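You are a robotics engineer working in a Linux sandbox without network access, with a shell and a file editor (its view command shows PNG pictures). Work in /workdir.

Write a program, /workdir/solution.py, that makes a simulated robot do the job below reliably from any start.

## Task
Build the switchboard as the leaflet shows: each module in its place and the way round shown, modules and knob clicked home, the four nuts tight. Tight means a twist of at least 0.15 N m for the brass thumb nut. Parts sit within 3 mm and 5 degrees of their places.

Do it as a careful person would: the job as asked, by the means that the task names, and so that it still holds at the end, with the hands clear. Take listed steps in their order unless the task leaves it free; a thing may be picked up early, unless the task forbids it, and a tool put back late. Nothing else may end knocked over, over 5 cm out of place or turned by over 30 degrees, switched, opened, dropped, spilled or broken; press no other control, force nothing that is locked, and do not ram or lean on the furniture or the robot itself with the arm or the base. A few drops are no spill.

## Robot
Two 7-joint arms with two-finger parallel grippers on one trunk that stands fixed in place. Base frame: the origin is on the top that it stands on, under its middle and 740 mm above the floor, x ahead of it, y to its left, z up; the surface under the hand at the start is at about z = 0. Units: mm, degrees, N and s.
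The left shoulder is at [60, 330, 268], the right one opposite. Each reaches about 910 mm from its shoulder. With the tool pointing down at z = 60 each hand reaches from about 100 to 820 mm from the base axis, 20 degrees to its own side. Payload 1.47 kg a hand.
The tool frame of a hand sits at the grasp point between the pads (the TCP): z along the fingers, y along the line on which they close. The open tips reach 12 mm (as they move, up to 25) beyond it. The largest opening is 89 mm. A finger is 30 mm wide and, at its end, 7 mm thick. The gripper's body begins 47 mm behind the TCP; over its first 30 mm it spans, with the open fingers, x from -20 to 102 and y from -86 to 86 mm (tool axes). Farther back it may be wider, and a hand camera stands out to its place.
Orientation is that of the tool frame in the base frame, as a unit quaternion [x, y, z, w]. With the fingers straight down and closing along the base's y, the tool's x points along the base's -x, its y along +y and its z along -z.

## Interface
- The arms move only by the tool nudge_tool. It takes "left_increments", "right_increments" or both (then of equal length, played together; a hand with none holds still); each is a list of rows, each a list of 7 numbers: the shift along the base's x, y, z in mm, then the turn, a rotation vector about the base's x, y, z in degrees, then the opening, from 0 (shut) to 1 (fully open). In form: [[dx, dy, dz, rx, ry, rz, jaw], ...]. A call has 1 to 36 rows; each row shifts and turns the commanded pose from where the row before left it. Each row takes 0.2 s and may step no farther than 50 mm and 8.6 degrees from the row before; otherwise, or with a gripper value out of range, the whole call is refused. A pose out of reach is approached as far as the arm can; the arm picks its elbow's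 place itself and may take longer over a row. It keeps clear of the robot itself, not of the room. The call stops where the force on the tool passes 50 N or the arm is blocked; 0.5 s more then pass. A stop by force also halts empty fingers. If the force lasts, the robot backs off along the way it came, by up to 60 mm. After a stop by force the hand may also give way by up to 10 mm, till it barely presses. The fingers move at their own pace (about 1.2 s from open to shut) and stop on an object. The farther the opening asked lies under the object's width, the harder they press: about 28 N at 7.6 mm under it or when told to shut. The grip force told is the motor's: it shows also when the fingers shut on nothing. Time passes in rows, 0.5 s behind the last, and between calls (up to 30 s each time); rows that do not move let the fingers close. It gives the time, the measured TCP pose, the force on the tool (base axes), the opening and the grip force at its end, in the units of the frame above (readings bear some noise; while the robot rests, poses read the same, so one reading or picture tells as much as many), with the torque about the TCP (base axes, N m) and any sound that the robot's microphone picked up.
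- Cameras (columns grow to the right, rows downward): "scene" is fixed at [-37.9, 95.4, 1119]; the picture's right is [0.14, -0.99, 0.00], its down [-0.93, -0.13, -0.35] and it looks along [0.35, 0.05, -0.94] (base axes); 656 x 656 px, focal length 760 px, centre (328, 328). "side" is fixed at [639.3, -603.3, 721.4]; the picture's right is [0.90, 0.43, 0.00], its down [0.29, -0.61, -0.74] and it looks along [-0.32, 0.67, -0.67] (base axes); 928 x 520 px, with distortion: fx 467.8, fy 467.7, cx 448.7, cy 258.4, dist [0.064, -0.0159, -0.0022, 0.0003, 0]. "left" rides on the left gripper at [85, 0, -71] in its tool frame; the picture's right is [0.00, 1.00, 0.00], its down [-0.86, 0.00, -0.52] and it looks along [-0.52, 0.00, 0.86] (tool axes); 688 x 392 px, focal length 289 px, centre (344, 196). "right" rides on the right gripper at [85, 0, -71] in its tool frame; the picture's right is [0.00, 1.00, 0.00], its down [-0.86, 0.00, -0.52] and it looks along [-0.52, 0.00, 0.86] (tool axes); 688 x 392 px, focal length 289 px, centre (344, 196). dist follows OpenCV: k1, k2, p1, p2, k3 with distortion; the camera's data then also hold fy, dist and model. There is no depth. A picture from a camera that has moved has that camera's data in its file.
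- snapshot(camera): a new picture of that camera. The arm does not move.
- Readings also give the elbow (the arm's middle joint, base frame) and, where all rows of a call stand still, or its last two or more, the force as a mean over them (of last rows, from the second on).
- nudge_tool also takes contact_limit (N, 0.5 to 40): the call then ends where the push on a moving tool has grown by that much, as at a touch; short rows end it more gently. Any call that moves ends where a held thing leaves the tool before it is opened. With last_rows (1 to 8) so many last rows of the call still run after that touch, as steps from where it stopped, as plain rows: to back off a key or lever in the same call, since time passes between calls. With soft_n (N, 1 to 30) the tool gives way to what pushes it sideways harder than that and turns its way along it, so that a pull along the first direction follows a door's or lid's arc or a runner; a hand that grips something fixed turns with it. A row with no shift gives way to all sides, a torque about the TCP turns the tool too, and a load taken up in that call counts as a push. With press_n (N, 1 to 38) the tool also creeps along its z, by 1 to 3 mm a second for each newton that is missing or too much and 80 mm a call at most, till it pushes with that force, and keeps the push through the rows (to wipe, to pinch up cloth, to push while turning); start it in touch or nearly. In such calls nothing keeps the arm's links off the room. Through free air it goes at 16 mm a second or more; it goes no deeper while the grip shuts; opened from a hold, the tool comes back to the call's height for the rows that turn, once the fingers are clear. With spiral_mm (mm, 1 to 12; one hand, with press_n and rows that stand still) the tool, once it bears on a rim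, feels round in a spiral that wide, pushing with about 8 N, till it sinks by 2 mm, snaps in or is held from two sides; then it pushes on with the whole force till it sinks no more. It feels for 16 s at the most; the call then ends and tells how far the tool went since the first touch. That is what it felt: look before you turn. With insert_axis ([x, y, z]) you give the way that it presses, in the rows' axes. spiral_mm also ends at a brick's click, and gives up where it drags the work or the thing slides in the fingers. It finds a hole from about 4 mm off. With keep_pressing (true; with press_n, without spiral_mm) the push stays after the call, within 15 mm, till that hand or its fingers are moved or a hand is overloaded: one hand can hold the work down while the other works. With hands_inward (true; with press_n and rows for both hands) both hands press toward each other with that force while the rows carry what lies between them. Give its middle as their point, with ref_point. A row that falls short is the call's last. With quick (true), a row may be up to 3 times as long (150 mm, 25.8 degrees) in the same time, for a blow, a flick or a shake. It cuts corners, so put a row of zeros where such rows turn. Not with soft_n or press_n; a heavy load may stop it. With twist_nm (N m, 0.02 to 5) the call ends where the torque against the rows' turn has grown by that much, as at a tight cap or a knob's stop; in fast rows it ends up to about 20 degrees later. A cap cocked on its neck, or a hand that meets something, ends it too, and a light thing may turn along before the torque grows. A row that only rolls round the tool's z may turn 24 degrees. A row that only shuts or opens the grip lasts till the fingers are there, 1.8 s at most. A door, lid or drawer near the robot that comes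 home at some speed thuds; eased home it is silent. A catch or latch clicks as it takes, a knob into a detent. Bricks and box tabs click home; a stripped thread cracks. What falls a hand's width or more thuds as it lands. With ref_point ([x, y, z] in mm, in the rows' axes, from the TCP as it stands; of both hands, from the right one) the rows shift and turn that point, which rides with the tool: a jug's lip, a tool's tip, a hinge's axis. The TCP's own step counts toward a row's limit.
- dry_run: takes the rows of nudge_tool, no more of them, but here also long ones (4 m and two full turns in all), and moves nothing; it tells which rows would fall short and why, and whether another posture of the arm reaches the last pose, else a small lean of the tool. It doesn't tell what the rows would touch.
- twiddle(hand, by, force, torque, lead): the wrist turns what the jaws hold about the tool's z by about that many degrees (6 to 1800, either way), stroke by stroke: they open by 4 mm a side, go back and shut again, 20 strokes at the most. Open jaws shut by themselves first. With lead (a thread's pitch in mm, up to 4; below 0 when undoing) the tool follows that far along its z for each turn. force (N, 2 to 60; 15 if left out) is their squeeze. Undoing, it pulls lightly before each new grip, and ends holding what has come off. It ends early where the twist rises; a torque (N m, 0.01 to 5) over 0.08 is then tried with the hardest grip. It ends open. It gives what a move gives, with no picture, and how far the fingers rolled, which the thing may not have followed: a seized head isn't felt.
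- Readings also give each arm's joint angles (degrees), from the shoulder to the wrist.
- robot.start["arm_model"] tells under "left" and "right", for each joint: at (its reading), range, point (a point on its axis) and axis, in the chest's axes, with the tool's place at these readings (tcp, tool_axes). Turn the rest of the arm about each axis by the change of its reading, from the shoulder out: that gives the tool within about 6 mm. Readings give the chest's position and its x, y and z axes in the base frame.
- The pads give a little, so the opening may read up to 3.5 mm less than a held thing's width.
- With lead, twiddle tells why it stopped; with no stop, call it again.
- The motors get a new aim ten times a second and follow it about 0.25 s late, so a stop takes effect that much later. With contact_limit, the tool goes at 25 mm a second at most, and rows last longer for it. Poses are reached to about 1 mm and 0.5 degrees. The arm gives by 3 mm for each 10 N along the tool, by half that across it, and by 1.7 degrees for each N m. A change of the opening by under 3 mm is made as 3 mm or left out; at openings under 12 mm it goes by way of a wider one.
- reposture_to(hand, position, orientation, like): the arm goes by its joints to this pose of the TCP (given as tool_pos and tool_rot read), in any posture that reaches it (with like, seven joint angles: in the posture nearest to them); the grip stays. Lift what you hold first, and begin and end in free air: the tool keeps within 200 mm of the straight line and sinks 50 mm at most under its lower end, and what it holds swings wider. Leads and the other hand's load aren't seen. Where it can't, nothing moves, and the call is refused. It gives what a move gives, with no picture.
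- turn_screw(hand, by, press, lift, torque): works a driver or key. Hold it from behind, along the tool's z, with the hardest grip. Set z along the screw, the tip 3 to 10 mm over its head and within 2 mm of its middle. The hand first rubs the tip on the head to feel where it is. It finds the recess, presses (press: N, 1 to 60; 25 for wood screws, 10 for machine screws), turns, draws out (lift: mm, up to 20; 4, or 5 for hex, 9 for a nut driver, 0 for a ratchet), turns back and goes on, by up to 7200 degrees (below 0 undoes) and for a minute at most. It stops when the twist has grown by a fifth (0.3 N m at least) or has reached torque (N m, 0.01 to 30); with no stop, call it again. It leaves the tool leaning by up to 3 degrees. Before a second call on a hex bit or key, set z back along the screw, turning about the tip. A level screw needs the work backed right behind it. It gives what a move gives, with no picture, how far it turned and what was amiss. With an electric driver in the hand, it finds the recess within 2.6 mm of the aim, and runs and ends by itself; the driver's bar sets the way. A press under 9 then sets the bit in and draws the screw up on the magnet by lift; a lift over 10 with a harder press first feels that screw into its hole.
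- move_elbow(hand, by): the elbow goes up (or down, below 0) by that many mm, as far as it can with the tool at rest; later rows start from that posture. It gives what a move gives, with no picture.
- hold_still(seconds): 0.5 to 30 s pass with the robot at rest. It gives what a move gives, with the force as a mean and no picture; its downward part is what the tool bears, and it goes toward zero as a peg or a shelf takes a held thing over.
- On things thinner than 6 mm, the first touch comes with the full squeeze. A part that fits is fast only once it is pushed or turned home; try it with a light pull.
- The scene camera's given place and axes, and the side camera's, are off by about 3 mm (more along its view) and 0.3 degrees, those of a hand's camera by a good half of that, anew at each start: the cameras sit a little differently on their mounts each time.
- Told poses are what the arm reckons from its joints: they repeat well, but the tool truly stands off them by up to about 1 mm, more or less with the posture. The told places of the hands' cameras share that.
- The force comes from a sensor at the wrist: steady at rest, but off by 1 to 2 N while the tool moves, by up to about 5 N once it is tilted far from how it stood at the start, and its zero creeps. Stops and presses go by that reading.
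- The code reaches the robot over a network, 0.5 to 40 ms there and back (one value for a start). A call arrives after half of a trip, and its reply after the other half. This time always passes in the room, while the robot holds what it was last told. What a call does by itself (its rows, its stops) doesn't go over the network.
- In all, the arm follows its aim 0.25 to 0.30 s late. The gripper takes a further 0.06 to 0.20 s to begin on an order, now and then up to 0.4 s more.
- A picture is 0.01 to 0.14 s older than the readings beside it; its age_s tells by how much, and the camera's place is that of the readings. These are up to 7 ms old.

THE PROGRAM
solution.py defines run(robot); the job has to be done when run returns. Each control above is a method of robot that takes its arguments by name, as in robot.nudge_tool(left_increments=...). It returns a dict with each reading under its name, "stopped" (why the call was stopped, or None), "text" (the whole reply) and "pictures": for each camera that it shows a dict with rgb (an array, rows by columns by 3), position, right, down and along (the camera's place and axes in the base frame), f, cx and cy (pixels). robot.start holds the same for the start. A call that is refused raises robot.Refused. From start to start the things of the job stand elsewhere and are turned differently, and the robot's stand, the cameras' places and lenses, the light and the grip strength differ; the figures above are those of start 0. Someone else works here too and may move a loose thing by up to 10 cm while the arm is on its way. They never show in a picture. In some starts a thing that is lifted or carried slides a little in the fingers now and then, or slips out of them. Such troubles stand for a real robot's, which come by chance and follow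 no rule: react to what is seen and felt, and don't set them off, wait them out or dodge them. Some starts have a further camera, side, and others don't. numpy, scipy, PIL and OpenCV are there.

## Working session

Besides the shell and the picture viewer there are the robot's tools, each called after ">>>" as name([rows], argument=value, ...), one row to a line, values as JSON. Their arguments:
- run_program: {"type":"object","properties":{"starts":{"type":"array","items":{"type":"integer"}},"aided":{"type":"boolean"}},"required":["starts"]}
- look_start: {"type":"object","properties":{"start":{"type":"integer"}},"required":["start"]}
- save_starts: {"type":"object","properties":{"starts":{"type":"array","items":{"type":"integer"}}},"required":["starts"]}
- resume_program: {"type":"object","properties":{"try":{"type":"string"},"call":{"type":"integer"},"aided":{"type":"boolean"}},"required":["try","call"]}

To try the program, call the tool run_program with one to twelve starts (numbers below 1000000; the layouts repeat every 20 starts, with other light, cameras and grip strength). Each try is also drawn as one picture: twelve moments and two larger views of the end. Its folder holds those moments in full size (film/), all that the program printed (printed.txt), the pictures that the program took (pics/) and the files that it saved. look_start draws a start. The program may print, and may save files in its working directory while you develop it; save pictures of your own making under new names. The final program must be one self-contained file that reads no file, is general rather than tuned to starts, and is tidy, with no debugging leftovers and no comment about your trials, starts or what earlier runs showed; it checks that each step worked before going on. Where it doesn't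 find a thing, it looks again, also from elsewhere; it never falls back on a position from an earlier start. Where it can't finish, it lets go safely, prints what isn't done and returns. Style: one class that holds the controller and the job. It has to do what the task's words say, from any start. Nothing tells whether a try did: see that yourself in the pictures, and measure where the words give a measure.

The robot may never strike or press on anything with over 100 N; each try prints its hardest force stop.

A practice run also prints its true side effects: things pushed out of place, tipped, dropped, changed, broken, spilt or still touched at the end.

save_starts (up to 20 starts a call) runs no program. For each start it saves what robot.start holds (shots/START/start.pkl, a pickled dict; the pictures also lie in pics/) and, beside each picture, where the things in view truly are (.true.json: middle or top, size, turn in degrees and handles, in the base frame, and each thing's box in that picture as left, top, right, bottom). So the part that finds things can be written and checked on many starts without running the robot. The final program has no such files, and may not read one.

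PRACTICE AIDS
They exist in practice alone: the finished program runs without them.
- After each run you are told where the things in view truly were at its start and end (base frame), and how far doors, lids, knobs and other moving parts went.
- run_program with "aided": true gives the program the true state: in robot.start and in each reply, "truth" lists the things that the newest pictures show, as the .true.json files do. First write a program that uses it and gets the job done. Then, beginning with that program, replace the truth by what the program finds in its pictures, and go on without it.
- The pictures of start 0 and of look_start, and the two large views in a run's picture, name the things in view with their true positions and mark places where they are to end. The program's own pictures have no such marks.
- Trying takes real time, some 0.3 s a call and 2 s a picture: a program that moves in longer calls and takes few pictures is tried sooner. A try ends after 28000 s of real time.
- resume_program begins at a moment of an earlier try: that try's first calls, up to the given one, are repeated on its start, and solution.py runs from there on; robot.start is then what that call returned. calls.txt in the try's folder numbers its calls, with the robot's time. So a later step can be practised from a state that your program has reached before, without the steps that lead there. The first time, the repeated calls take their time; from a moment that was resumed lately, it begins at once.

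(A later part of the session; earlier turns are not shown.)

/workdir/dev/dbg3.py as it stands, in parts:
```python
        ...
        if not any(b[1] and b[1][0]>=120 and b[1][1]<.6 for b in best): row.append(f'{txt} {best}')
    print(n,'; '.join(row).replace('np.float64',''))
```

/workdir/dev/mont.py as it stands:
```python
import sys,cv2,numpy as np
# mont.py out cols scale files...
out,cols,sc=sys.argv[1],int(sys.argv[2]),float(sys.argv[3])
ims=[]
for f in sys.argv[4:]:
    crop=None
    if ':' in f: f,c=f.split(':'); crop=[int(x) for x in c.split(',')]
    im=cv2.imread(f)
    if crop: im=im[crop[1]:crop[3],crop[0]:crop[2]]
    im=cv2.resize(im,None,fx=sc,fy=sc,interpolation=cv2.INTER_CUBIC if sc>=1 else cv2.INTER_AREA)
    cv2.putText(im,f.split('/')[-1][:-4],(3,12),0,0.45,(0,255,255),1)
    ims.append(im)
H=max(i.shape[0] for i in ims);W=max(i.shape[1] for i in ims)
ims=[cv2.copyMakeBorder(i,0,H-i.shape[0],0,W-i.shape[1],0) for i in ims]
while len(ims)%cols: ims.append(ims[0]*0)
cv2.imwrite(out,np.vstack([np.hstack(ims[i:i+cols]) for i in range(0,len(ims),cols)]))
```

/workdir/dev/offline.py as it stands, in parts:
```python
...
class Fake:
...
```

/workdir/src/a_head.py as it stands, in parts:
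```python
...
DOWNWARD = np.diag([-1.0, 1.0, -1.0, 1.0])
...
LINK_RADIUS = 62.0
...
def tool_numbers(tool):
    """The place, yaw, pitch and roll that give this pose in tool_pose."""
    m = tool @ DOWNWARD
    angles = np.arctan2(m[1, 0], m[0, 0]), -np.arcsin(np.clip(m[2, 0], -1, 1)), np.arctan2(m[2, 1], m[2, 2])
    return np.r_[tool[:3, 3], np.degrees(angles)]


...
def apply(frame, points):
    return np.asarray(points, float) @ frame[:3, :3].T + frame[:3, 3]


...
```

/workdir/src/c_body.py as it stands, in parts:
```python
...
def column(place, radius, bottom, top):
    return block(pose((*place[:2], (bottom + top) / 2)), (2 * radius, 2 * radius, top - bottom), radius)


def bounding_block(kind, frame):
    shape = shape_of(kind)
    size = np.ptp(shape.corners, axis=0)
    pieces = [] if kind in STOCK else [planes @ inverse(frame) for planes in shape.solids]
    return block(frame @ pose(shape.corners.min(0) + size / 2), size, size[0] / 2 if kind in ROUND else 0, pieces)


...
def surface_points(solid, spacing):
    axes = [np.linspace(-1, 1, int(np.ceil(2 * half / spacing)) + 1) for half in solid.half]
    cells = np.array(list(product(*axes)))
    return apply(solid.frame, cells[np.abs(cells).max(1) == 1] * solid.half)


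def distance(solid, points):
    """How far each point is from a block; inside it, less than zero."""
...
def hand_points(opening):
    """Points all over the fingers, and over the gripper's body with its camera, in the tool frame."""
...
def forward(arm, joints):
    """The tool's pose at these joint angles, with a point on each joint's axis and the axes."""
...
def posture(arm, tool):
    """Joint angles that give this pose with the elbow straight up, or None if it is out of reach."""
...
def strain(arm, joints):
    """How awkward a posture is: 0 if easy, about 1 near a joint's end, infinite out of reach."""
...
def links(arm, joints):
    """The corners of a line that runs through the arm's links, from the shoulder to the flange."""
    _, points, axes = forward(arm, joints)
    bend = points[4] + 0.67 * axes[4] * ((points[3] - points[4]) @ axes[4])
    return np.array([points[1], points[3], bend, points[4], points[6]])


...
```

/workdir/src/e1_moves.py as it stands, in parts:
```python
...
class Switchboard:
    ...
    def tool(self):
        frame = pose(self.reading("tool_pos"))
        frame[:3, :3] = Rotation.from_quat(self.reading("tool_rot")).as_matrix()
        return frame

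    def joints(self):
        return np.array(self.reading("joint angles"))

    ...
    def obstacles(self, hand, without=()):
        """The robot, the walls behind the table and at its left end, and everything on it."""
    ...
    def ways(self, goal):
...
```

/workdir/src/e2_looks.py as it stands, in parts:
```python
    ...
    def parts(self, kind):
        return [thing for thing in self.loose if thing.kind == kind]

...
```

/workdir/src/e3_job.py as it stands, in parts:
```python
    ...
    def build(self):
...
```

```bash
cd /workdir/dev; cat > dbg.py <<'EOF'
from offline import *
def parts_room(s,joints,opening,obs,load):
    arm=s.arm; tool,line=forward(arm,joints)[0],links(arm,joints)
    fingers,body=(apply(tool,p) for p in hand_points(round(opening)))
    along=np.vstack([np.linspace(a,b,6) for a,b in zip(line,line[1:])])[3:]
    own=[column(arm.foot,85,0,190),column(arm.foot,110,190,340)]
    res=[]
    for name,P,m,O in (('fing',fingers,2.5,obs),('body',body,7,obs+own),('link',along,LINK_RADIUS,obs))+((('load',apply(tool,load),4,obs+[column(arm.foot,63,0,340)]),) if load is not None else ()):
        d=[distance(o,P).min()-m for o in O]; i=int(np.argmin(d)); res.append((round(d[i],1),name,O[i].frame[:3,3].round(),(2*O[i].half).round()))
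    return min(res,key=lambda r:r[0])
class D(Dry):
    def travel(s,goal):
        try: super().travel(goal)
        except RuntimeError:
            obs=s.obstacles(s.hand); load=surface_points(bounding_block(s.held.kind,s.held.grip),15) if s.held else None
            op=s.held.grasp.width if s.held else s.arm.opening
            print('FAIL',s.hand,s.held and s.held.kind,tool_numbers(s.tool()).round(),'->',tool_numbers(goal).round(),s.joints().round(),posture(s.arm,goal).round())
            print(' ends',parts_room(s,s.joints(),op,obs,load),parts_room(s,posture(s.arm,goal),op,obs,load))
            for stops in list(s.ways(goal))[::4]:
                Q=[s.joints()]+[posture(s.arm,x) for x in stops]
                if any(strain(s.arm,q)==np.inf for q in Q[1:]): print('  strain'); continue
                print('  ',len(stops),min((parts_room(s,q,op,obs,load) for a,b in zip(Q,Q[1:]) for q in np.linspace(a,b,25)),key=lambda r:r[0]))
            raise KeyboardInterrupt
    def next_move(s,kind,seat):
        try: return super().next_move(kind,seat)
        except RuntimeError:
            print('NOWAY',kind,seat[:3,3],(s.board.frame@seat)[:3,3],[tool_numbers(p.frame@DOWNWARD).round() for p in s.parts(kind)],s.table)
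            pickle.dump({k:v for k,v in vars(s).items() if k!='robot'},open('/tmp/dry.pkl','wb')); raise KeyboardInterrupt
if __name__=='__main__':
  for n in map(int,sys.argv[1:]):
    d=D(Fake(n)); d.n=n; d.seed=0; d.out=[]
    try: d.build()
    except KeyboardInterrupt: pass
EOF
export OMP_NUM_THREADS=1; python3 dbg.py 2 9 11 13 2>&1 | sed 's/np.float64//g; s/array//g; s/  */ /g' | cut -c1-260
```

```text
FAIL left None [ 283. 113. 135. -126. -0. 0.] -> [ 371. -303. 110. 22. -23. 0.] [ 44. -24. 0. 156. -0. 47. 98.] [ 71. 60. -0. 48. -24. 75. -80.]
 ends ((46.2), 'fing', ([286., 180., 32.]), ([250., 170., 65.])) ((23.3), 'body', ([ 60., -330., 295.]), ([250., 250., 210.]))
 1 ((8.8), 'body', ([ 323., -410., 525.]), ([160., 172., 190.]))
 3 ((8.5), 'body', ([ 323., -410., 525.]), ([160., 172., 190.]))
 3 ((-58.1), 'body', ([ 323., -410., 525.]), ([160., 172., 190.]))
 2 ((-14.5), 'body', ([ 323., -410., 525.]), ([160., 172., 190.]))
 strain
 4 ((-40.7), 'body', ([ 323., -410., 525.]), ([160., 172., 190.]))
FAIL right None [160. 68. 133. -97. -0. 0.] -> [274. 348. 115. -93. -0. 0.] [ 76. -3. -0. 138. 0. 46. -7.] [ 72. 62. 0. 40. 0. 78. -15.]
 ends ((43.3), 'fing', ([230., 4., 32.]), ([250., 170., 64.])) ((11.7), 'link', ([ 60., 330., 295.]), ([250., 250., 210.]))
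 1 ((-22.5), 'body', ([ 60., 330., 295.]), ([250., 250., 210.]))
 3 ((-6.7), 'body', ([ 60., 330., 295.]), ([250., 250., 210.]))
 strain
 2 ((-21.8), 'body', ([ 60., 330., 295.]), ([250., 250., 210.]))
 strain
 4 ((-6.7), 'body', ([ 60., 330., 295.]), ([250., 250., 210.]))
NOWAY rocker [ 78.75 -37. 28. ] [382.35 277.24 28. ] [([613., -40., 9., -6., -83., 0.])] [[ 284.05 -404.21]
 [ 783.05 831.33]]
FAIL left socket [497. 751. 124. 109. -0. 0.] -> [520. 736. 124. -0. -0. 0.] [ -44. 32. -0. 90. 0. 58. -115.] [-41. 33. -0. 88. 0. 59. 139.]
 ends ((14.5), 'body', ([300., 932., 400.]), ([3000., 200., 1600.])) ((18.5), 'body', ([300., 932., 400.]), ([3000., 200., 1600.]))
 1 ((-25.8), 'body', ([300., 932., 400.]), ([3000., 200., 1600.]))
 3 ((-18.3), 'body', ([300., 932., 400.]), ([3000., 200., 1600.]))
 3 ((-25.8), 'body', ([300., 932., 400.]), ([3000., 200., 1600.]))
 2 ((-29.1), 'body', ([300., 932., 400.]), ([3000., 200., 1600.]))
 2 ((-35.7), 'body', ([300., 932., 400.]), ([3000., 200., 1600.]))
 4 ((-26.5), 'body', ([300., 932., 400.]), ([3000., 200., 1600.]))
```

```bash
cd /workdir; ls shots/11/pics; python3 dev/mont.py pics/a.png 2 1.2 shots/11/pics/000_scene.png shots/16/pics/000_scene.png; grep -h "leaflet at\|^table" runs/01[789]*/log.txt
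```

```text
000_left.json
000_left.png
000_left.true.json
000_right.json
000_right.png
000_right.true.json
000_scene.json
000_scene.png
000_scene.true.json
000_side.json
000_side.png
000_side.true.json
    leaflet at 569.9 214.5 0.0 -0.2 -0.0 0.0 q 0.60 m 0.71 from 315 no truth
table 265.8 -402.9 783.9 832.6
    leaflet at 570.0 214.1 0.0 -0.3 -0.0 0.0 q 0.58 m 0.70 from 316 no truth
table 265.8 -402.9 783.9 832.6
    leaflet at 570.4 -59.4 0.0 -0.7 -0.0 0.0 q 0.63 m 0.68 from 312 no truth
table 230.2 -700.6 780.3 533.3
    leaflet at 565.2 244.7 0.0 -0.4 -0.0 0.0 q 0.50 m 0.67 from 309 no truth
table 293.8 -408.2 783.4 830.2
```

View /workdir/pics/a.png

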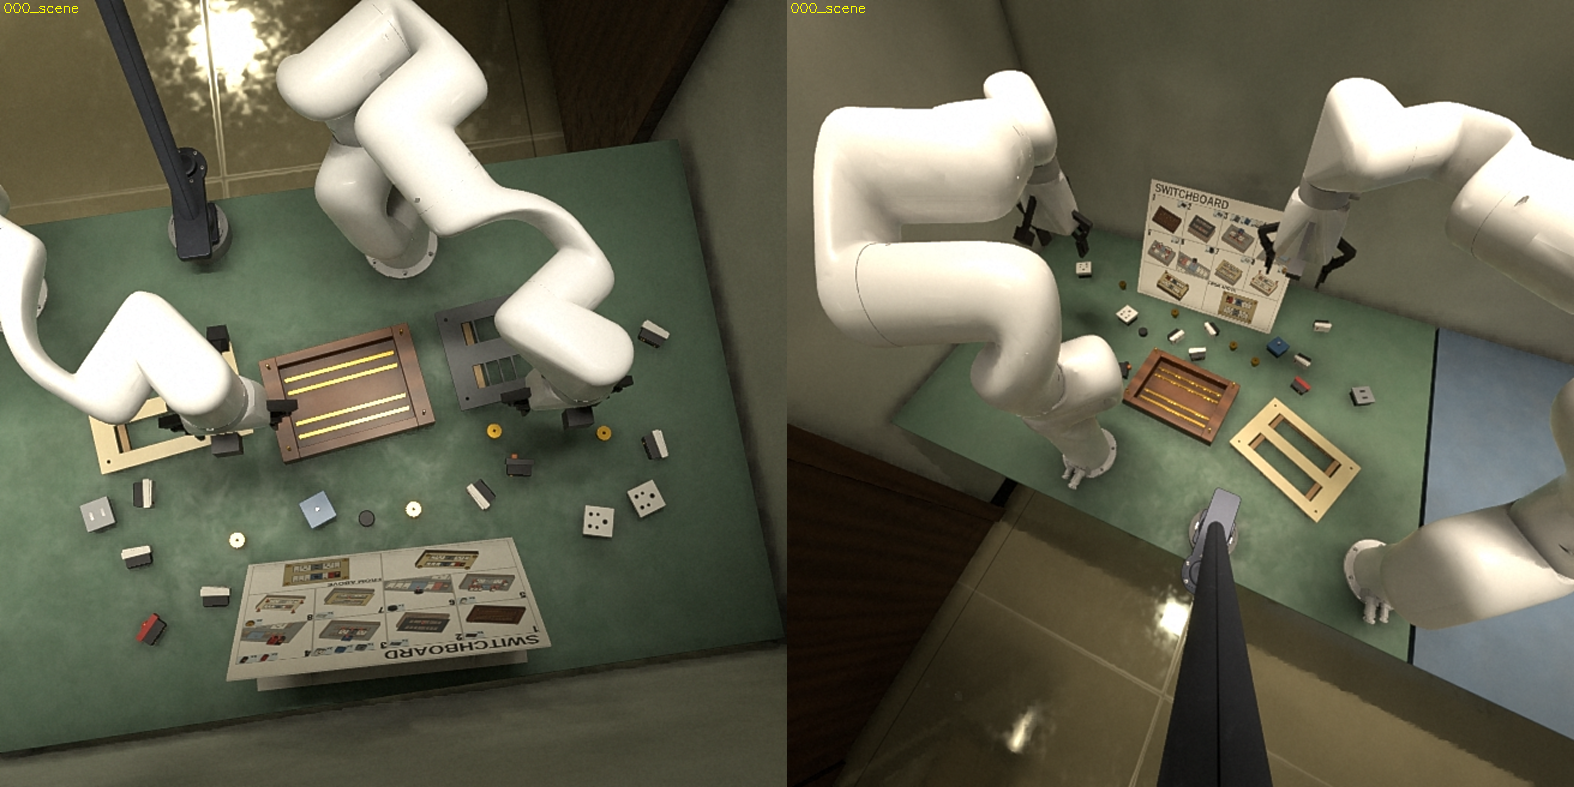

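```bash
cd /workdir; ls; ls src dev; wc -l src/*.py
```

```text
dev
pics
runs
shots
solution.py
src
start0
tab.py
dev:
base.py
build.sh
dbg.py
dbg2.py
dbg3.py
dbg4.py
dbg5.py
dbg6.py
dims.py
dims2.py
dump.py
e1.py
e10.py
e11.py
e12.py
e13.py
e14.py
e15.py
e16.py
e2.py
e3.py
e4.py
e5.py
e6.py
e7.py
e8.py
e9.py
ed.py
feat.pkl
geo.py
geo2.py
kin.py
lab.py
labels.pkl
lg.sh
mont.py
mounts.pkl
offline.py
prof.py
rect.py
shp.py
sol.py
spy.py
spy.sh
t1.py
t10.py
t11.py
t12.py
t13.py
t14.py
t15.py
t16.py
t17.py
t18.py
t2.py
t3.py
t4.py
t5.py
t6.pkl
t6.py
t7.pkl
t7.py
t8.py
t9.py

src:
a_head.py
b1_shapes.py
b2_edges.py
b3_colours.py
c_body.py
e1_moves.py
e2_looks.py
e3_job.py
  154 src/a_head.py
  163 src/b1_shapes.py
  153 src/b2_edges.py
  196 src/b3_colours.py
  223 src/c_body.py
  189 src/e1_moves.py
  209 src/e2_looks.py
  369 src/e3_job.py
 1656 total
```

```bash
cd /workdir; cat src/a_head.py src/b1_shapes.py src/c_body.py
```

```text
"""Builds the modular switchboard that the leaflet shows, with two arms and their hand cameras.

Lengths are mm, angles degrees, poses 4 x 4 matrices in the base frame. A part's own frame has its
origin under its middle, z out of its face and y toward the top of the leaflet's view from above.
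"""
from contextlib import suppress
from functools import lru_cache
from heapq import heappop, heappush
from itertools import count, product
from types import SimpleNamespace as Record

import cv2
import numpy as np
from scipy.spatial import ConvexHull
from scipy.spatial.transform import Rotation

HANDS = ("left", "right")
UP = np.array([0.0, 0.0, 1.0])
FULL_OPENING = 89.0
DOWNWARD = np.diag([-1.0, 1.0, -1.0, 1.0])
CAMERA_PLACE = np.array([85.0, 0.0, -71.0])
CAMERA_LEAN = 31.07
HOVER = 80.0
ELBOW_ROOM = 45.0
LINK_RADIUS = 62.0
# The shifts and turns that are open to a thing which lies flat, and to one which lies anyhow.
FLAT, ANYHOW = np.array([1, 1, 0, 0, 0, 1]), np.ones(6)

BOX_TOP, GRID_TOP, COVER_TOP, STUD_TOP, STRIP_TOP = 40.0, 46.0, 51.0, 66.0, 14.0
BODY_HEIGHT, CAP_TOP, KNOB_TOP, NUT_TOP = 18.0, 28.0, 16.0, 22.0
PLATE = (250.0, 170.0)
STUDS = ((-110, 68), (110, -68), (110, 68), (-110, -68))
WIDE = ("charger", "fan", "socket")
NARROW = ("lamp", "breaker", "rocker")
ROUND = ("knob", "nut")
PLATES = ("grid", "cover")
# The leaflet's steps 3 to 5: each module with the middle of its slot on the grid.
SLOTS = (("charger", 0, -37), ("fan", 0, 37), ("socket", -45, -37), ("socket", 45, -37),
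         ("lamp", -56.25, 37), ("breaker", -78.75, 37),
         ("rocker", -33.75, 37), ("rocker", 33.75, 37), ("rocker", 56.25, 37),
         ("rocker", 78.75, 37), ("rocker", -78.75, -37), ("rocker", 78.75, -37))
# The leaflet's steps 2 to 8: each part with its place on the box.
STEPS = (("grid", 0, 0, BOX_TOP), *((*slot, GRID_TOP - BODY_HEIGHT) for slot in SLOTS),
         ("knob", 0, 37, GRID_TOP - BODY_HEIGHT + CAP_TOP), ("cover", 0, 0, GRID_TOP),
         *(("nut", *stud, COVER_TOP) for stud in STUDS))
STOCK = {"charger": 1, "fan": 1, "socket": 2, "lamp": 1, "breaker": 1, "rocker": 6, "knob": 1, "nut": 4}

# How each material differs from the green mat around it, as the mean and the spread of three
# logarithms: red against blue, green against both, and brightness.
COLOURS = {"black": ((0.06, -0.12, -0.9), (0.08, 0.07, 0.5)), "white": ((0.11, -0.15, 0.6), (0.045, 0.04, 0.4)),
           "grey": ((0.0, -0.15, 0.1), (0.04, 0.04, 0.35)), "blue": ((-0.52, -0.13, 0.05), (0.13, 0.05, 0.45)),
           "red": ((1.0, -0.44, -0.4), (0.38, 0.15, 0.5)), "orange": ((1.3, -0.05, -0.3), (0.35, 0.1, 0.5)),
           "brass": ((1.2, 0.15, 0.0), (0.35, 0.15, 0.7)), "wood": ((0.6, -0.16, -0.35), (0.18, 0.07, 0.55)),
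           "beige": ((0.34, -0.1, 0.7), (0.07, 0.04, 0.3))}
MATERIALS = tuple(COLOURS)


# ---------------------------------------------------------------- poses

def pose(place=(0, 0, 0), yaw=0.0, pitch=0.0, roll=0.0):
    (sy, sp, sr), (cy, cp, cr) = (f(np.radians([yaw, pitch, roll])) for f in (np.sin, np.cos))
    return np.array([[cy * cp, cy * sp * sr - sy * cr, cy * sp * cr + sy * sr, place[0]],
                     [sy * cp, sy * sp * sr + cy * cr, sy * sp * cr - cy * sr, place[1]],
                     [-sp, cp * sr, cp * cr, place[2]], [0, 0, 0, 1]])


def tool_pose(place, yaw=0.0, pitch=0.0, roll=0.0):
    """A hand's pose; with all angles zero it points down and its camera is toward the robot."""
    return pose(place, yaw, pitch, roll) @ DOWNWARD


def camera_at(place, yaw, lean=0.0):
    """A hand's pose in which its camera is at a place and looks down, or by lean more toward the fingers."""
    tool = tool_pose((0, 0, 0), yaw, CAMERA_LEAN - lean)
    return shifted(tool, place - apply(tool, CAMERA_PLACE))


def tool_numbers(tool):
    """The place, yaw, pitch and roll that give this pose in tool_pose."""
    m = tool @ DOWNWARD
    angles = np.arctan2(m[1, 0], m[0, 0]), -np.arcsin(np.clip(m[2, 0], -1, 1)), np.arctan2(m[2, 1], m[2, 2])
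    return np.r_[tool[:3, 3], np.degrees(angles)]


def inverse(frame):
    result = np.eye(4)
    result[:3, :3] = frame[:3, :3].T
    result[:3, 3] = -frame[:3, :3].T @ frame[:3, 3]
    return result


def apply(frame, points):
    return np.asarray(points, float) @ frame[:3, :3].T + frame[:3, 3]


def shifted(frame, by):
    result = frame.copy()
    result[:3, 3] += by
    return result


def turned(frame, angle, about):
    """The pose turned about the upright through a point."""
    return pose(about, angle) @ shifted(frame, -np.asarray(about))


def upright(frame):
    """The pose of a thing that stands on the table, nearest to this one."""
    return pose(frame[:3, 3] * (1, 1, 0), heading(frame[:, 0]))


def small_move(step):
    """The pose made of a shift and a rotation vector."""
    result = pose(step[:3])
    result[:3, :3] = Rotation.from_rotvec(step[3:], degrees=True).as_matrix()
    return result


def stepped(frames, steps, middle):
    """Each of the poses after each of the steps: a shift, and a rotation vector about the thing's middle."""
    result = np.repeat(frames[:, None], len(steps), 1)
    result[..., :3, :3] = Rotation.from_rotvec(steps[:, 3:], degrees=True).as_matrix() @ result[..., :3, :3]
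    result[..., :3, 3] += steps[:, :3] + (frames[:, None, :3, :3] - result[..., :3, :3]) @ middle
    return result


def difference(start, end):
    """The shift and rotation vector, in the base's axes, that lead from one pose to another."""
    turn = Rotation.from_matrix(end[:3, :3] @ start[:3, :3].T).as_rotvec(degrees=True)
    return np.r_[end[:3, 3] - start[:3, 3], turn]


def lattice(reach, spacing):
    """Level offsets in a square pattern, out to this distance."""
    steps = np.arange(-reach, reach + 1, spacing)
    offsets = np.array(list(product(steps, steps, [0.0])))
    return offsets[norm(offsets) < 1.2 * reach]


def heading(vector):
    return np.degrees(np.arctan2(vector[1], vector[0]))


def wrap(angle):
    return (angle + 180) % 360 - 180


def norm(vectors):
    return np.linalg.norm(vectors, axis=-1)


def unit(vectors):
    return vectors / (norm(vectors)[..., None] + 1e-12)



# ---------------------------------------------------------------- shapes

def oblong(width, height, x=0.0, y=0.0):
    return np.array([[-1, -1], [1, -1], [1, 1], [-1, 1]]) * [width / 2, height / 2] + [x, y]


def disc(diameter, x=0.0, y=0.0):
    angles = np.linspace(0, 2 * np.pi, 16, endpoint=False)
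    return np.c_[np.cos(angles), np.sin(angles)] * diameter * 0.507 + [x, y]


def ring(outline, height):
    return np.c_[outline, np.full(len(outline), height)]


def edge_rows(start, end, faces, spacing, smooth=False):
    """Points along an edge, each with the edge's way and the normals of the two faces that meet there."""
    count = max(1, round(norm(end - start) / spacing))
    return [np.r_[start + (end - start) * (i + 0.5) / count, unit(end - start), faces[0], faces[1], smooth]
            for i in range(count)]


def face_rows(polygon, normal, material, spacing):
    """Points all over a face, each with the face's normal, its share of the area and its material."""
    axes = np.array([unit(polygon[1] - polygon[0]), unit(np.cross(normal, polygon[1] - polygon[0]))])
    flat = (polygon - polygon[0]) @ axes.T
    low, size = flat.min(0), np.ptp(flat, axis=0)
    counts = np.ceil(size / spacing).astype(int)
    cells = low + (np.argwhere(np.ones(counts)) + 0.5) * size / counts
    return [np.r_[polygon[0] + cell @ axes, normal, np.prod(size / counts), MATERIALS.index(material)]
            for cell in cells[within(flat, cells)]]


def within(outline, points):
    sides, offsets = np.roll(outline, -1, 0) - outline, points[:, None] - outline
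    return (sides[:, 0] * offsets[..., 1] >= sides[:, 1] * offsets[..., 0]).all(1)


def prism(outline, bottom, top, material, top_outline=None, spacing=2.0):
    """A convex solid between two level outlines."""
    low, high = ring(outline, bottom), ring(outline if top_outline is None else top_outline, top)
    sides = unit(np.cross(low - np.roll(low, 1, 0), high - low))
    edges, faces = [], face_rows(high, UP, material, spacing) + face_rows(low[::-1], -UP, material, spacing)
    for i, side in enumerate(sides):
        edges += edge_rows(high[i - 1], high[i], (UP, side), spacing) + edge_rows(low[i - 1], low[i], (-UP, side), spacing)
        edges += edge_rows(low[i - 1], high[i - 1], (sides[i - 1], side), spacing, smooth=len(sides) > 4)
        faces += face_rows(np.array([low[i - 1], low[i], high[i], high[i - 1]]), side, material, spacing)
    planes = np.c_[np.vstack([sides, UP, -UP]), -np.r_[(sides * low).sum(1), top, -bottom]]
    return Record(edges=np.array(edges), faces=np.array(faces), solids=[planes], corners=np.vstack([low, high]))


def marked(shape, outlines, height, material=None, spacing=2.0):
    """The shape with patches of another material on a level face; without a material they are openings."""
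    edges, faces = list(shape.edges), shape.faces.copy()
    normal = UP if height == shape.corners[:, 2].max() else -UP
    for outline in outlines:
        border = ring(outline, height)
        edges += [row for i in range(len(border)) for row in edge_rows(border[i - 1], border[i], (normal, normal), spacing)]
        inside = within(outline, faces[:, :2]) & (np.abs(faces[:, 2] - height) < 0.01)
        if material:
            faces[inside, 7] = MATERIALS.index(material)
        else:
            faces = faces[~inside]
    return Record(edges=np.array(edges), faces=faces, solids=shape.solids, corners=shape.corners)


def moved(shape, frame):
    def carry(rows, vectors):
        turned = [rows[:, 3 * i:3 * i + 3] @ frame[:3, :3].T for i in range(1, vectors + 1)]
        return np.hstack([apply(frame, rows[:, :3]), *turned, rows[:, 3 * vectors + 3:]])
    return Record(edges=carry(shape.edges, 3), faces=carry(shape.faces, 1), corners=apply(frame, shape.corners),
                  solids=[planes @ inverse(frame) for planes in shape.solids])


def joined(*shapes):
    solids = [planes for shape in shapes for planes in shape.solids]
    faces = np.vstack([shape.faces for shape in shapes])
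    outside = faces[:, :3] + 0.1 * faces[:, 3:6]
    faces = faces[np.all([(outside @ planes[:, :3].T + planes[:, 3]).max(1) > 0 for planes in solids], axis=0)]
    return Record(edges=np.vstack([shape.edges for shape in shapes]), solids=solids,
                  faces=np.random.default_rng(0).permutation(faces), corners=np.vstack([s.corners for s in shapes]))


def module_shape(kind):
    body, cap = (41.1, 44.4) if kind in WIDE else (18.7, 22)
    colour = {"charger": "grey", "fan": "blue", "lamp": "red", "breaker": "black"}.get(kind, "white")
    face = prism(oblong(cap, 44.6), BODY_HEIGHT, CAP_TOP, colour)
    back = prism(oblong(body - 4.6, 33.8), 0, 3, "black", oblong(body, 38.4))
    parts = [marked(back, [oblong(8, 7, 0, y) for y in (-11, 11)], 0, "brass"),
             prism(oblong(body, 38.4), 3, BODY_HEIGHT, "black")]
    if kind == "charger":
        face = marked(face, [oblong(13.2, 5.35, 0, y) for y in (-9.2, 9.2)], CAP_TOP, "black")
    elif kind == "socket":
        pins = (8, 0, 9.5), (5.25, -10.2, -2.6), (5.25, 10.2, -2.6), (6.6, -9.45, -13.6), (6.6, 9.45, -13.6)
        face = marked(face, [disc(*pin) for pin in pins], CAP_TOP, "black")
    elif kind == "fan":
        parts.append(prism(disc(5.8), CAP_TOP, 37, "grey"))
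    elif kind == "lamp":
        parts.append(prism(disc(14), CAP_TOP, 32, "red", disc(8)))
    elif kind == "breaker":
        parts.append(prism(oblong(11.3, 7.7, 0, -9), CAP_TOP, 35, "orange"))
    else:
        paddle = marked(prism(oblong(18.2, 40.3), -4, 0, "white"), [oblong(10, 4, 0, 14.5)], 0, "red")
        parts.append(moved(paddle, pose((0, 0, 30.5), roll=-4)))
    return joined(face, *parts)


def openings_of(kind):
    if kind == "grid":
        return [oblong(41.85 if module in WIDE else 19.35, 39.3, x, y) for module, x, y in SLOTS]
    return [oblong(181, 46.3, 0, y) for y in (-37, 37)] if kind == "cover" else []


@lru_cache(None)
def shape_of(kind):
    """The shape of a kind of thing; a number stands for the box with that many of the steps done."""
    if isinstance(kind, int):
        box = marked(prism(oblong(*PLATE), 0, BOX_TOP, "wood", spacing=5), [oblong(194.4, 138.6)], BOX_TOP, "wood", 5)
        studs = [prism(disc(4.6, *stud), BOX_TOP, STUD_TOP - 1.5, "brass") for stud in STUDS]
        return joined(box, *studs, *(moved(shape_of(part), pose(place)) for part, *place in STEPS[:kind]))
    if kind == "knob":
        return joined(prism(disc(26), 0, 14.2, "black"), prism(disc(26), 14.2, 16, "black", disc(22.5)))
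    if kind == "nut":
        head = marked(prism(disc(22), 10.5, NUT_TOP, "brass"), [disc(4.9)], NUT_TOP, "black")
        return joined(prism(disc(14.8), 0, 10.5, "brass"), head)
    if kind in PLATES:
        thickness, material = (GRID_TOP - BOX_TOP, "grey") if kind == "grid" else (COVER_TOP - GRID_TOP, "beige")
        holes = openings_of(kind) + [disc(5.6, *stud) for stud in STUDS]
        plate = marked(prism(oblong(*PLATE), 0, thickness, material, spacing=5), holes, thickness, spacing=5)
        bars = ((250, 27.7, 0, 0), (250, 24.9, 0, 72.6), (250, 24.9, 0, -72.6), (34.5, 170, 107.8, 0), (34.5, 170, -107.8, 0))
        if kind == "cover":
            plate.solids = [prism(oblong(*bar), 0, thickness, material, spacing=50).solids[0] for bar in bars]
        return joined(plate)
    if kind == "leaflet":
        return joined(prism(oblong(160, 420, 80), 0, 267, "white", oblong(6, 420, 157), spacing=15))
    return module_shape(kind)


@lru_cache(None)
def rests_of(kind):
    """The poses in which a part can lie on the table, its middle over the origin; upright comes first."""
    if kind not in STOCK:
        return [pose()]
    points = shape_of(kind).corners
    middle, planes, rests = middle_of(kind), ConvexHull(points).equations, []
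    downs = [-UP, (-1, 0, 0), UP] + ([] if kind in ROUND else [(1, 0, 0), (0, 1, 0), (0, -1, 0)])
    for down in downs:
        plane = planes[np.argmax((planes[:, :3] @ down) / -(planes[:, :3] @ middle + planes[:, 3]))]
        rest = pose()
        rest[:3, :3] = Rotation.align_vectors([-UP], [plane[:3]])[0].as_matrix()
        rests.append(shifted(rest, [*-apply(rest, middle)[:2], -plane[3]]))
    return rests


def middle_of(kind):
    return UP * (16 if kind in WIDE + NARROW else {"knob": KNOB_TOP / 2, "nut": 13}.get(kind, 0))


def like_turns(kind):
    """The turns about its own z that leave a thing as it was."""
    return range(0, 360, 30) if kind in ROUND else (0, 180) if kind in (0, "cover", "charger", "fan", "lamp") else (0,)

# ---------------------------------------------------------------- the robot's body and obstacles

def tip_reach(opening):
    """How far the fingertips stand beyond the TCP."""
    return float(np.interp(opening, (0, 12, 26, 34, 45, 55, 70, 89), (24.4, 24.9, 24.8, 24.3, 23.4, 22, 18.5, 12)))


def block(frame, size, rounding=0.0, pieces=()):
    """A box about the frame's origin, its upright edges rounded with this radius; it may hold convex pieces."""
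    half = np.array(size, float) / 2
    return Record(frame=frame, back=inverse(frame), half=half, rounding=rounding, radius=norm(half), pieces=pieces)


def column(place, radius, bottom, top):
    return block(pose((*place[:2], (bottom + top) / 2)), (2 * radius, 2 * radius, top - bottom), radius)


def bounding_block(kind, frame):
    shape = shape_of(kind)
    size = np.ptp(shape.corners, axis=0)
    pieces = [] if kind in STOCK else [planes @ inverse(frame) for planes in shape.solids]
    return block(frame @ pose(shape.corners.min(0) + size / 2), size, size[0] / 2 if kind in ROUND else 0, pieces)


def footprint(board):
    return block(board, (*PLATE, 200))


def rim(frame, height):
    """Points all round the outline of the box or of a plate, at a height above the table."""
    outline = oblong(*PLATE)
    points = np.vstack(np.linspace(outline, np.roll(outline, 1, 0), 12, endpoint=False))
    return ring(apply(frame, ring(points, 0))[:, :2], height)


def stand_blocks(plates):
    """For each of these poses of a plate, the two strips under it and the low tie at their one end or the other."""
    return [block(shifted(plate, UP * -STRIP_TOP) @ pose(np.multiply(place, side)), size) for plate in plates for side in (-1, 1)
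            for place, size in (((80, 0, 0), (18, 166, 2 * STRIP_TOP)), ((0, 72, 0), (160, 20, 6)))]


def corners(solid):
    return apply(solid.frame, np.array(list(product((-1, 1), repeat=3))) * solid.half)


def surface_points(solid, spacing):
    axes = [np.linspace(-1, 1, int(np.ceil(2 * half / spacing)) + 1) for half in solid.half]
    cells = np.array(list(product(*axes)))
    return apply(solid.frame, cells[np.abs(cells).max(1) == 1] * solid.half)


def distance(solid, points):
    """How far each point is from a block; inside it, less than zero."""
    def beyond(first, second):
        larger = np.maximum(first, second)
        return np.where(np.minimum(first, second) > 0, np.sqrt(first * first + second * second), larger)

    x, y, z = np.abs(solid.back[:3, :3] @ points.T + solid.back[:3, 3:]) - solid.half[:, None]
    gaps = beyond(beyond(x + solid.rounding, y + solid.rounding) - solid.rounding, z)
    if solid.pieces and (near := gaps < 18).any():
        finer = np.min([(planes[:, :3] @ points[near].T + planes[:, 3:]).max(0) for planes in solid.pieces], axis=0)
        gaps[near] = np.maximum(gaps[near], finer.clip(None, 18))
    return gaps


def clearance(points, solids, enough=20.0):
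    """The least distance from the points to any of the solids, counted up to enough."""
    columns = points.T.copy()
    middles = np.array([solid.frame[:3, 3] for solid in solids]).reshape(-1, 3)
    apart = norm(middles - middles.clip(columns.min(1), columns.max(1)))
    return min([enough] + [distance(solid, points).min() for solid, gap in zip(solids, apart) if gap < solid.radius + enough])


@lru_cache(None)
def finger_blocks(opening):
    """Tips, pads and links of both fingers, in the tool frame."""
    tip = tip_reach(opening)
    knuckle = np.array([np.interp(opening, (0, 45, 55, 89), values) for values in ((52, 70, 74, 85), (-36, -48, -52, -64))])
    root = np.array([opening / 2 + 13, tip - 44])
    along = knuckle - root
    blocks = []
    for side in (pose(), pose(yaw=180)):
        link = pose((0, *(root + knuckle) / 2), roll=heading(along)) @ pose((0, 0, -9))
        blocks += [block(side @ pose((0, opening / 2 + 3.5, tip - 5)), (30, 7, 10)),
                   block(side @ pose((0, opening / 2 + 6.5, tip - 30)), (30, 13, 42)),
                   block(side @ link, (26, norm(along), 18))]
    return blocks


@lru_cache(None)
def hand_points(opening):
    """Points all over the fingers, and over the gripper's body with its camera, in the tool frame."""
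    fingers = finger_blocks(opening)
    body = [block(pose((3, 0, -66)), (46, 102, 42)), block(pose((0, 0, -120)), (70, 100, 66)),
            block(pose((0, 0, -215)), (92, 92, 124)), block(pose((-43, 0, -96)), (26, 40, 36)),
            block(pose((88, 0, -80), pitch=-CAMERA_LEAN), (28, 34, 28)),
            block(pose((54, 0, -103), pitch=-CAMERA_LEAN), (56, 14, 10))]
    return (np.vstack([surface_points(b, 6) for b in fingers if b.half[0] == 15]),
            np.vstack([surface_points(b, 14) for b in body + [b for b in fingers if b.half[0] != 15]]))


def arm_model(start, hand):
    model = start["arm_model"][hand]
    chest = pose(start["chest position"])
    chest[:3, :3] = np.transpose(start["chest axes"])
    tool = pose(model["tcp"])
    tool[:3, :3] = Rotation.from_matrix(np.transpose(model["tool_axes"])).as_matrix()
    points, axes = apply(chest, model["point"]), unit(np.array(model["axis"]) @ chest[:3, :3].T)
    return Record(zero=np.array(model["at"]), limits=np.array(model["range"]), tool=chest @ tool,
                  points=points, axes=axes, sense=np.sign(axes[0, 2]), foot=points[0] * (1, 1, 0))


def forward(arm, joints):
    """The tool's pose at these joint angles, with a point on each joint's axis and the axes."""
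    turns = Rotation.from_rotvec(arm.axes * np.radians(joints - arm.zero)[:, None]).as_matrix()
    frame, points, axes = np.eye(4), np.empty((7, 3)), np.empty((7, 3))
    for i in range(7):
        points[i], axes[i] = apply(frame, arm.points[i]), frame[:3, :3] @ arm.axes[i]
        frame[:3, :3] = frame[:3, :3] @ turns[i]
        frame[:3, 3] = points[i] - frame[:3, :3] @ arm.points[i]
    return frame @ arm.tool, points, axes


def posture(arm, tool):
    """Joint angles that give this pose with the elbow straight up, or None if it is out of reach."""
    wrist = apply(tool, (0, 0, -247)) - arm.points[0]
    if norm(wrist) > 725:
        return None
    bearing = heading(wrist + [60, 0, 0])
    twist = wrap(tool_numbers(tool)[3] - bearing - 180)
    joints = np.array([arm.sense * bearing, 0, 0, 110, 0, 70, -arm.sense * twist])
    for _ in range(30):
        now, points, axes = forward(arm, joints)
        error = np.r_[difference(now, tool) * np.repeat([1 / 300, np.pi / 180], 3), -np.radians(joints[2])]
        if np.abs(error).max() < 1e-3:
            joints[6] = wrap(joints[6])
            return joints
        rates = np.vstack([np.cross(axes, now[:3, 3] - points).T / 300, axes.T, np.eye(7)[2]])
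        step = np.degrees(np.linalg.solve(rates.T @ rates + 1e-4 * np.eye(7), rates.T @ error))
        joints += step * min(1, 25 / np.abs(step).max())
    return None


def strain(arm, joints):
    """How awkward a posture is: 0 if easy, about 1 near a joint's end, infinite out of reach."""
    if joints is None or joints[3] < 18 or (joints < arm.limits[:, 0] + 2).any() or (joints > arm.limits[:, 1] - 2).any():
        return np.inf
    excess = ((45 - joints[3]) / 30, (joints[3] - 160) / 20, (abs(joints[6]) - 150) / 40,
              (abs(joints[4]) - 50) / 70, (-joints[1] - 50) / 50)
    return float(np.sum(np.clip(excess, 0, None)))


def links(arm, joints):
    """The corners of a line that runs through the arm's links, from the shoulder to the flange."""
    _, points, axes = forward(arm, joints)
    bend = points[4] + 0.67 * axes[4] * ((points[3] - points[4]) @ axes[4])
    return np.array([points[1], points[3], bend, points[4], points[6]])


def link_blocks(line):
    blocks = []
    for start, end in zip(line, line[1:]):
        along = end - start
        frame = pose((start + end) / 2, heading(along), np.degrees(np.arccos(unit(along)[2])))
        blocks.append(block(frame, np.add((0, 0, norm(along)), 2 * LINK_RADIUS), LINK_RADIUS))
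    return blocks


# ---------------------------------------------------------------- grasps

def bar_holds(kind):
    """Where the fingertips can take a plate, or the board so as to slide it; each with the width there."""
    if kind in PLATES:
        width, places, tips = (34.8, [0], -3) if kind == "grid" else (27.6, [-29, 29], 0.5)
        return [(pose((x, 0, 3), pitch=lean) @ pose(UP * (-6 if lean else tips - 3)), width)
                for x in places for lean in (0, -12, 12, -22, 22)]
    if kind == 0:
        return [(pose(yaw=side) @ pose((x, y, 28), yaw), width) for side in (0, 180) for x, y, yaw, width
                in ((-55, 77.2, 0, 15.7), (0, 77.2, 0, 15.7), (55, 77.2, 0, 15.7), (111.1, 0, 90, 27.8))]
    if kind == 1:
        return [(shifted(tips, UP * BOX_TOP), width) for tips, width in bar_holds("grid")]
    return [(pose((*SLOTS[0][1:], COVER_TOP + 1.5)), 44.6)]


@lru_cache(None)
def grasps_of(kind):
    """The ways to hold a thing, as tool poses in its frame. Only the upright ones serve for fitting it."""
    if kind not in STOCK:
        return [Record(tool=tips @ tool_pose(UP * tip_reach(width), flip), width=width, opening=round(width) + 16,
                       cost=abs(tips[0, 2]), fits=kind == "grid" or not tips[0, 2])
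                for tips, width in bar_holds(kind) for flip in (0, 180)]
    # Each hold is the fingers' lean from the part's z, and the x and z of the middle of their tips.
    holds = {"knob": ((0, 0, 5), (60, -4.2, 14.5), (90, -5, 8), (130, -8.5, 3), (180, 0, 11)),
             "nut": ((0, 0, 11), (60, -1, 15.5), (71, -4, 15), (130, -8.5, 9), (180, 0, 20))}.get(
        kind, ((0, 0, 21), (60, -2.9, 19), (83, -4.5, 22.5), (41, 0, 17), (23, 4.2, 16.3), (106, -3.8, 26.2),
               (130, -4, 14.5), (180, 0, 25), (83, 3, 22.5)))
    grasps, height = [], shape_of(kind).corners[:, 2].max()

    def add(tips, flip, width, cost, fits=False):
        for aside in (0, -8, 8):
            grasps.append(Record(tool=tips @ tool_pose(UP * tip_reach(width), flip) @ pose((aside, 0, 0)), width=width,
                                 opening=round(width) + 13, cost=cost + abs(aside) / 8, fits=fits and not aside))

    for side in range(0, 360, 30 if kind in ROUND else 90):
        across = kind not in ROUND and side % 180 > 0
        width = {"knob": 25.6, "nut": 21.6}.get(kind, 22 if across and kind in NARROW else 44.6)
        for rank, (lean, x, z) in enumerate(holds):
            for flip in (0, 180) if lean % 180 else (0,):
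                add(pose(yaw=side) @ pose((x, 0, z), pitch=lean), flip, width, 0.06 * rank + 0.2 * across, not (lean or across))
        for flip in (-90, 90):
            add(pose(yaw=side) @ pose((-2, 0, height / 2), pitch=90), flip, height, 1.5)
    return grasps


def is_workable(tool):
    """Whether the hand leans no farther than it can work."""
    return abs(tool[2, 1]) < 0.55 and tool[2, 2] < -0.45 and tool[2, 0] > -0.68


def off_the_table(tool, width):
    """The pose raised as far as the fingertips need to stay off the table."""
    return shifted(tool, UP * max(0, 1.5 - apply(tool, hand_points(round(width))[0])[:, 2].min()))
```

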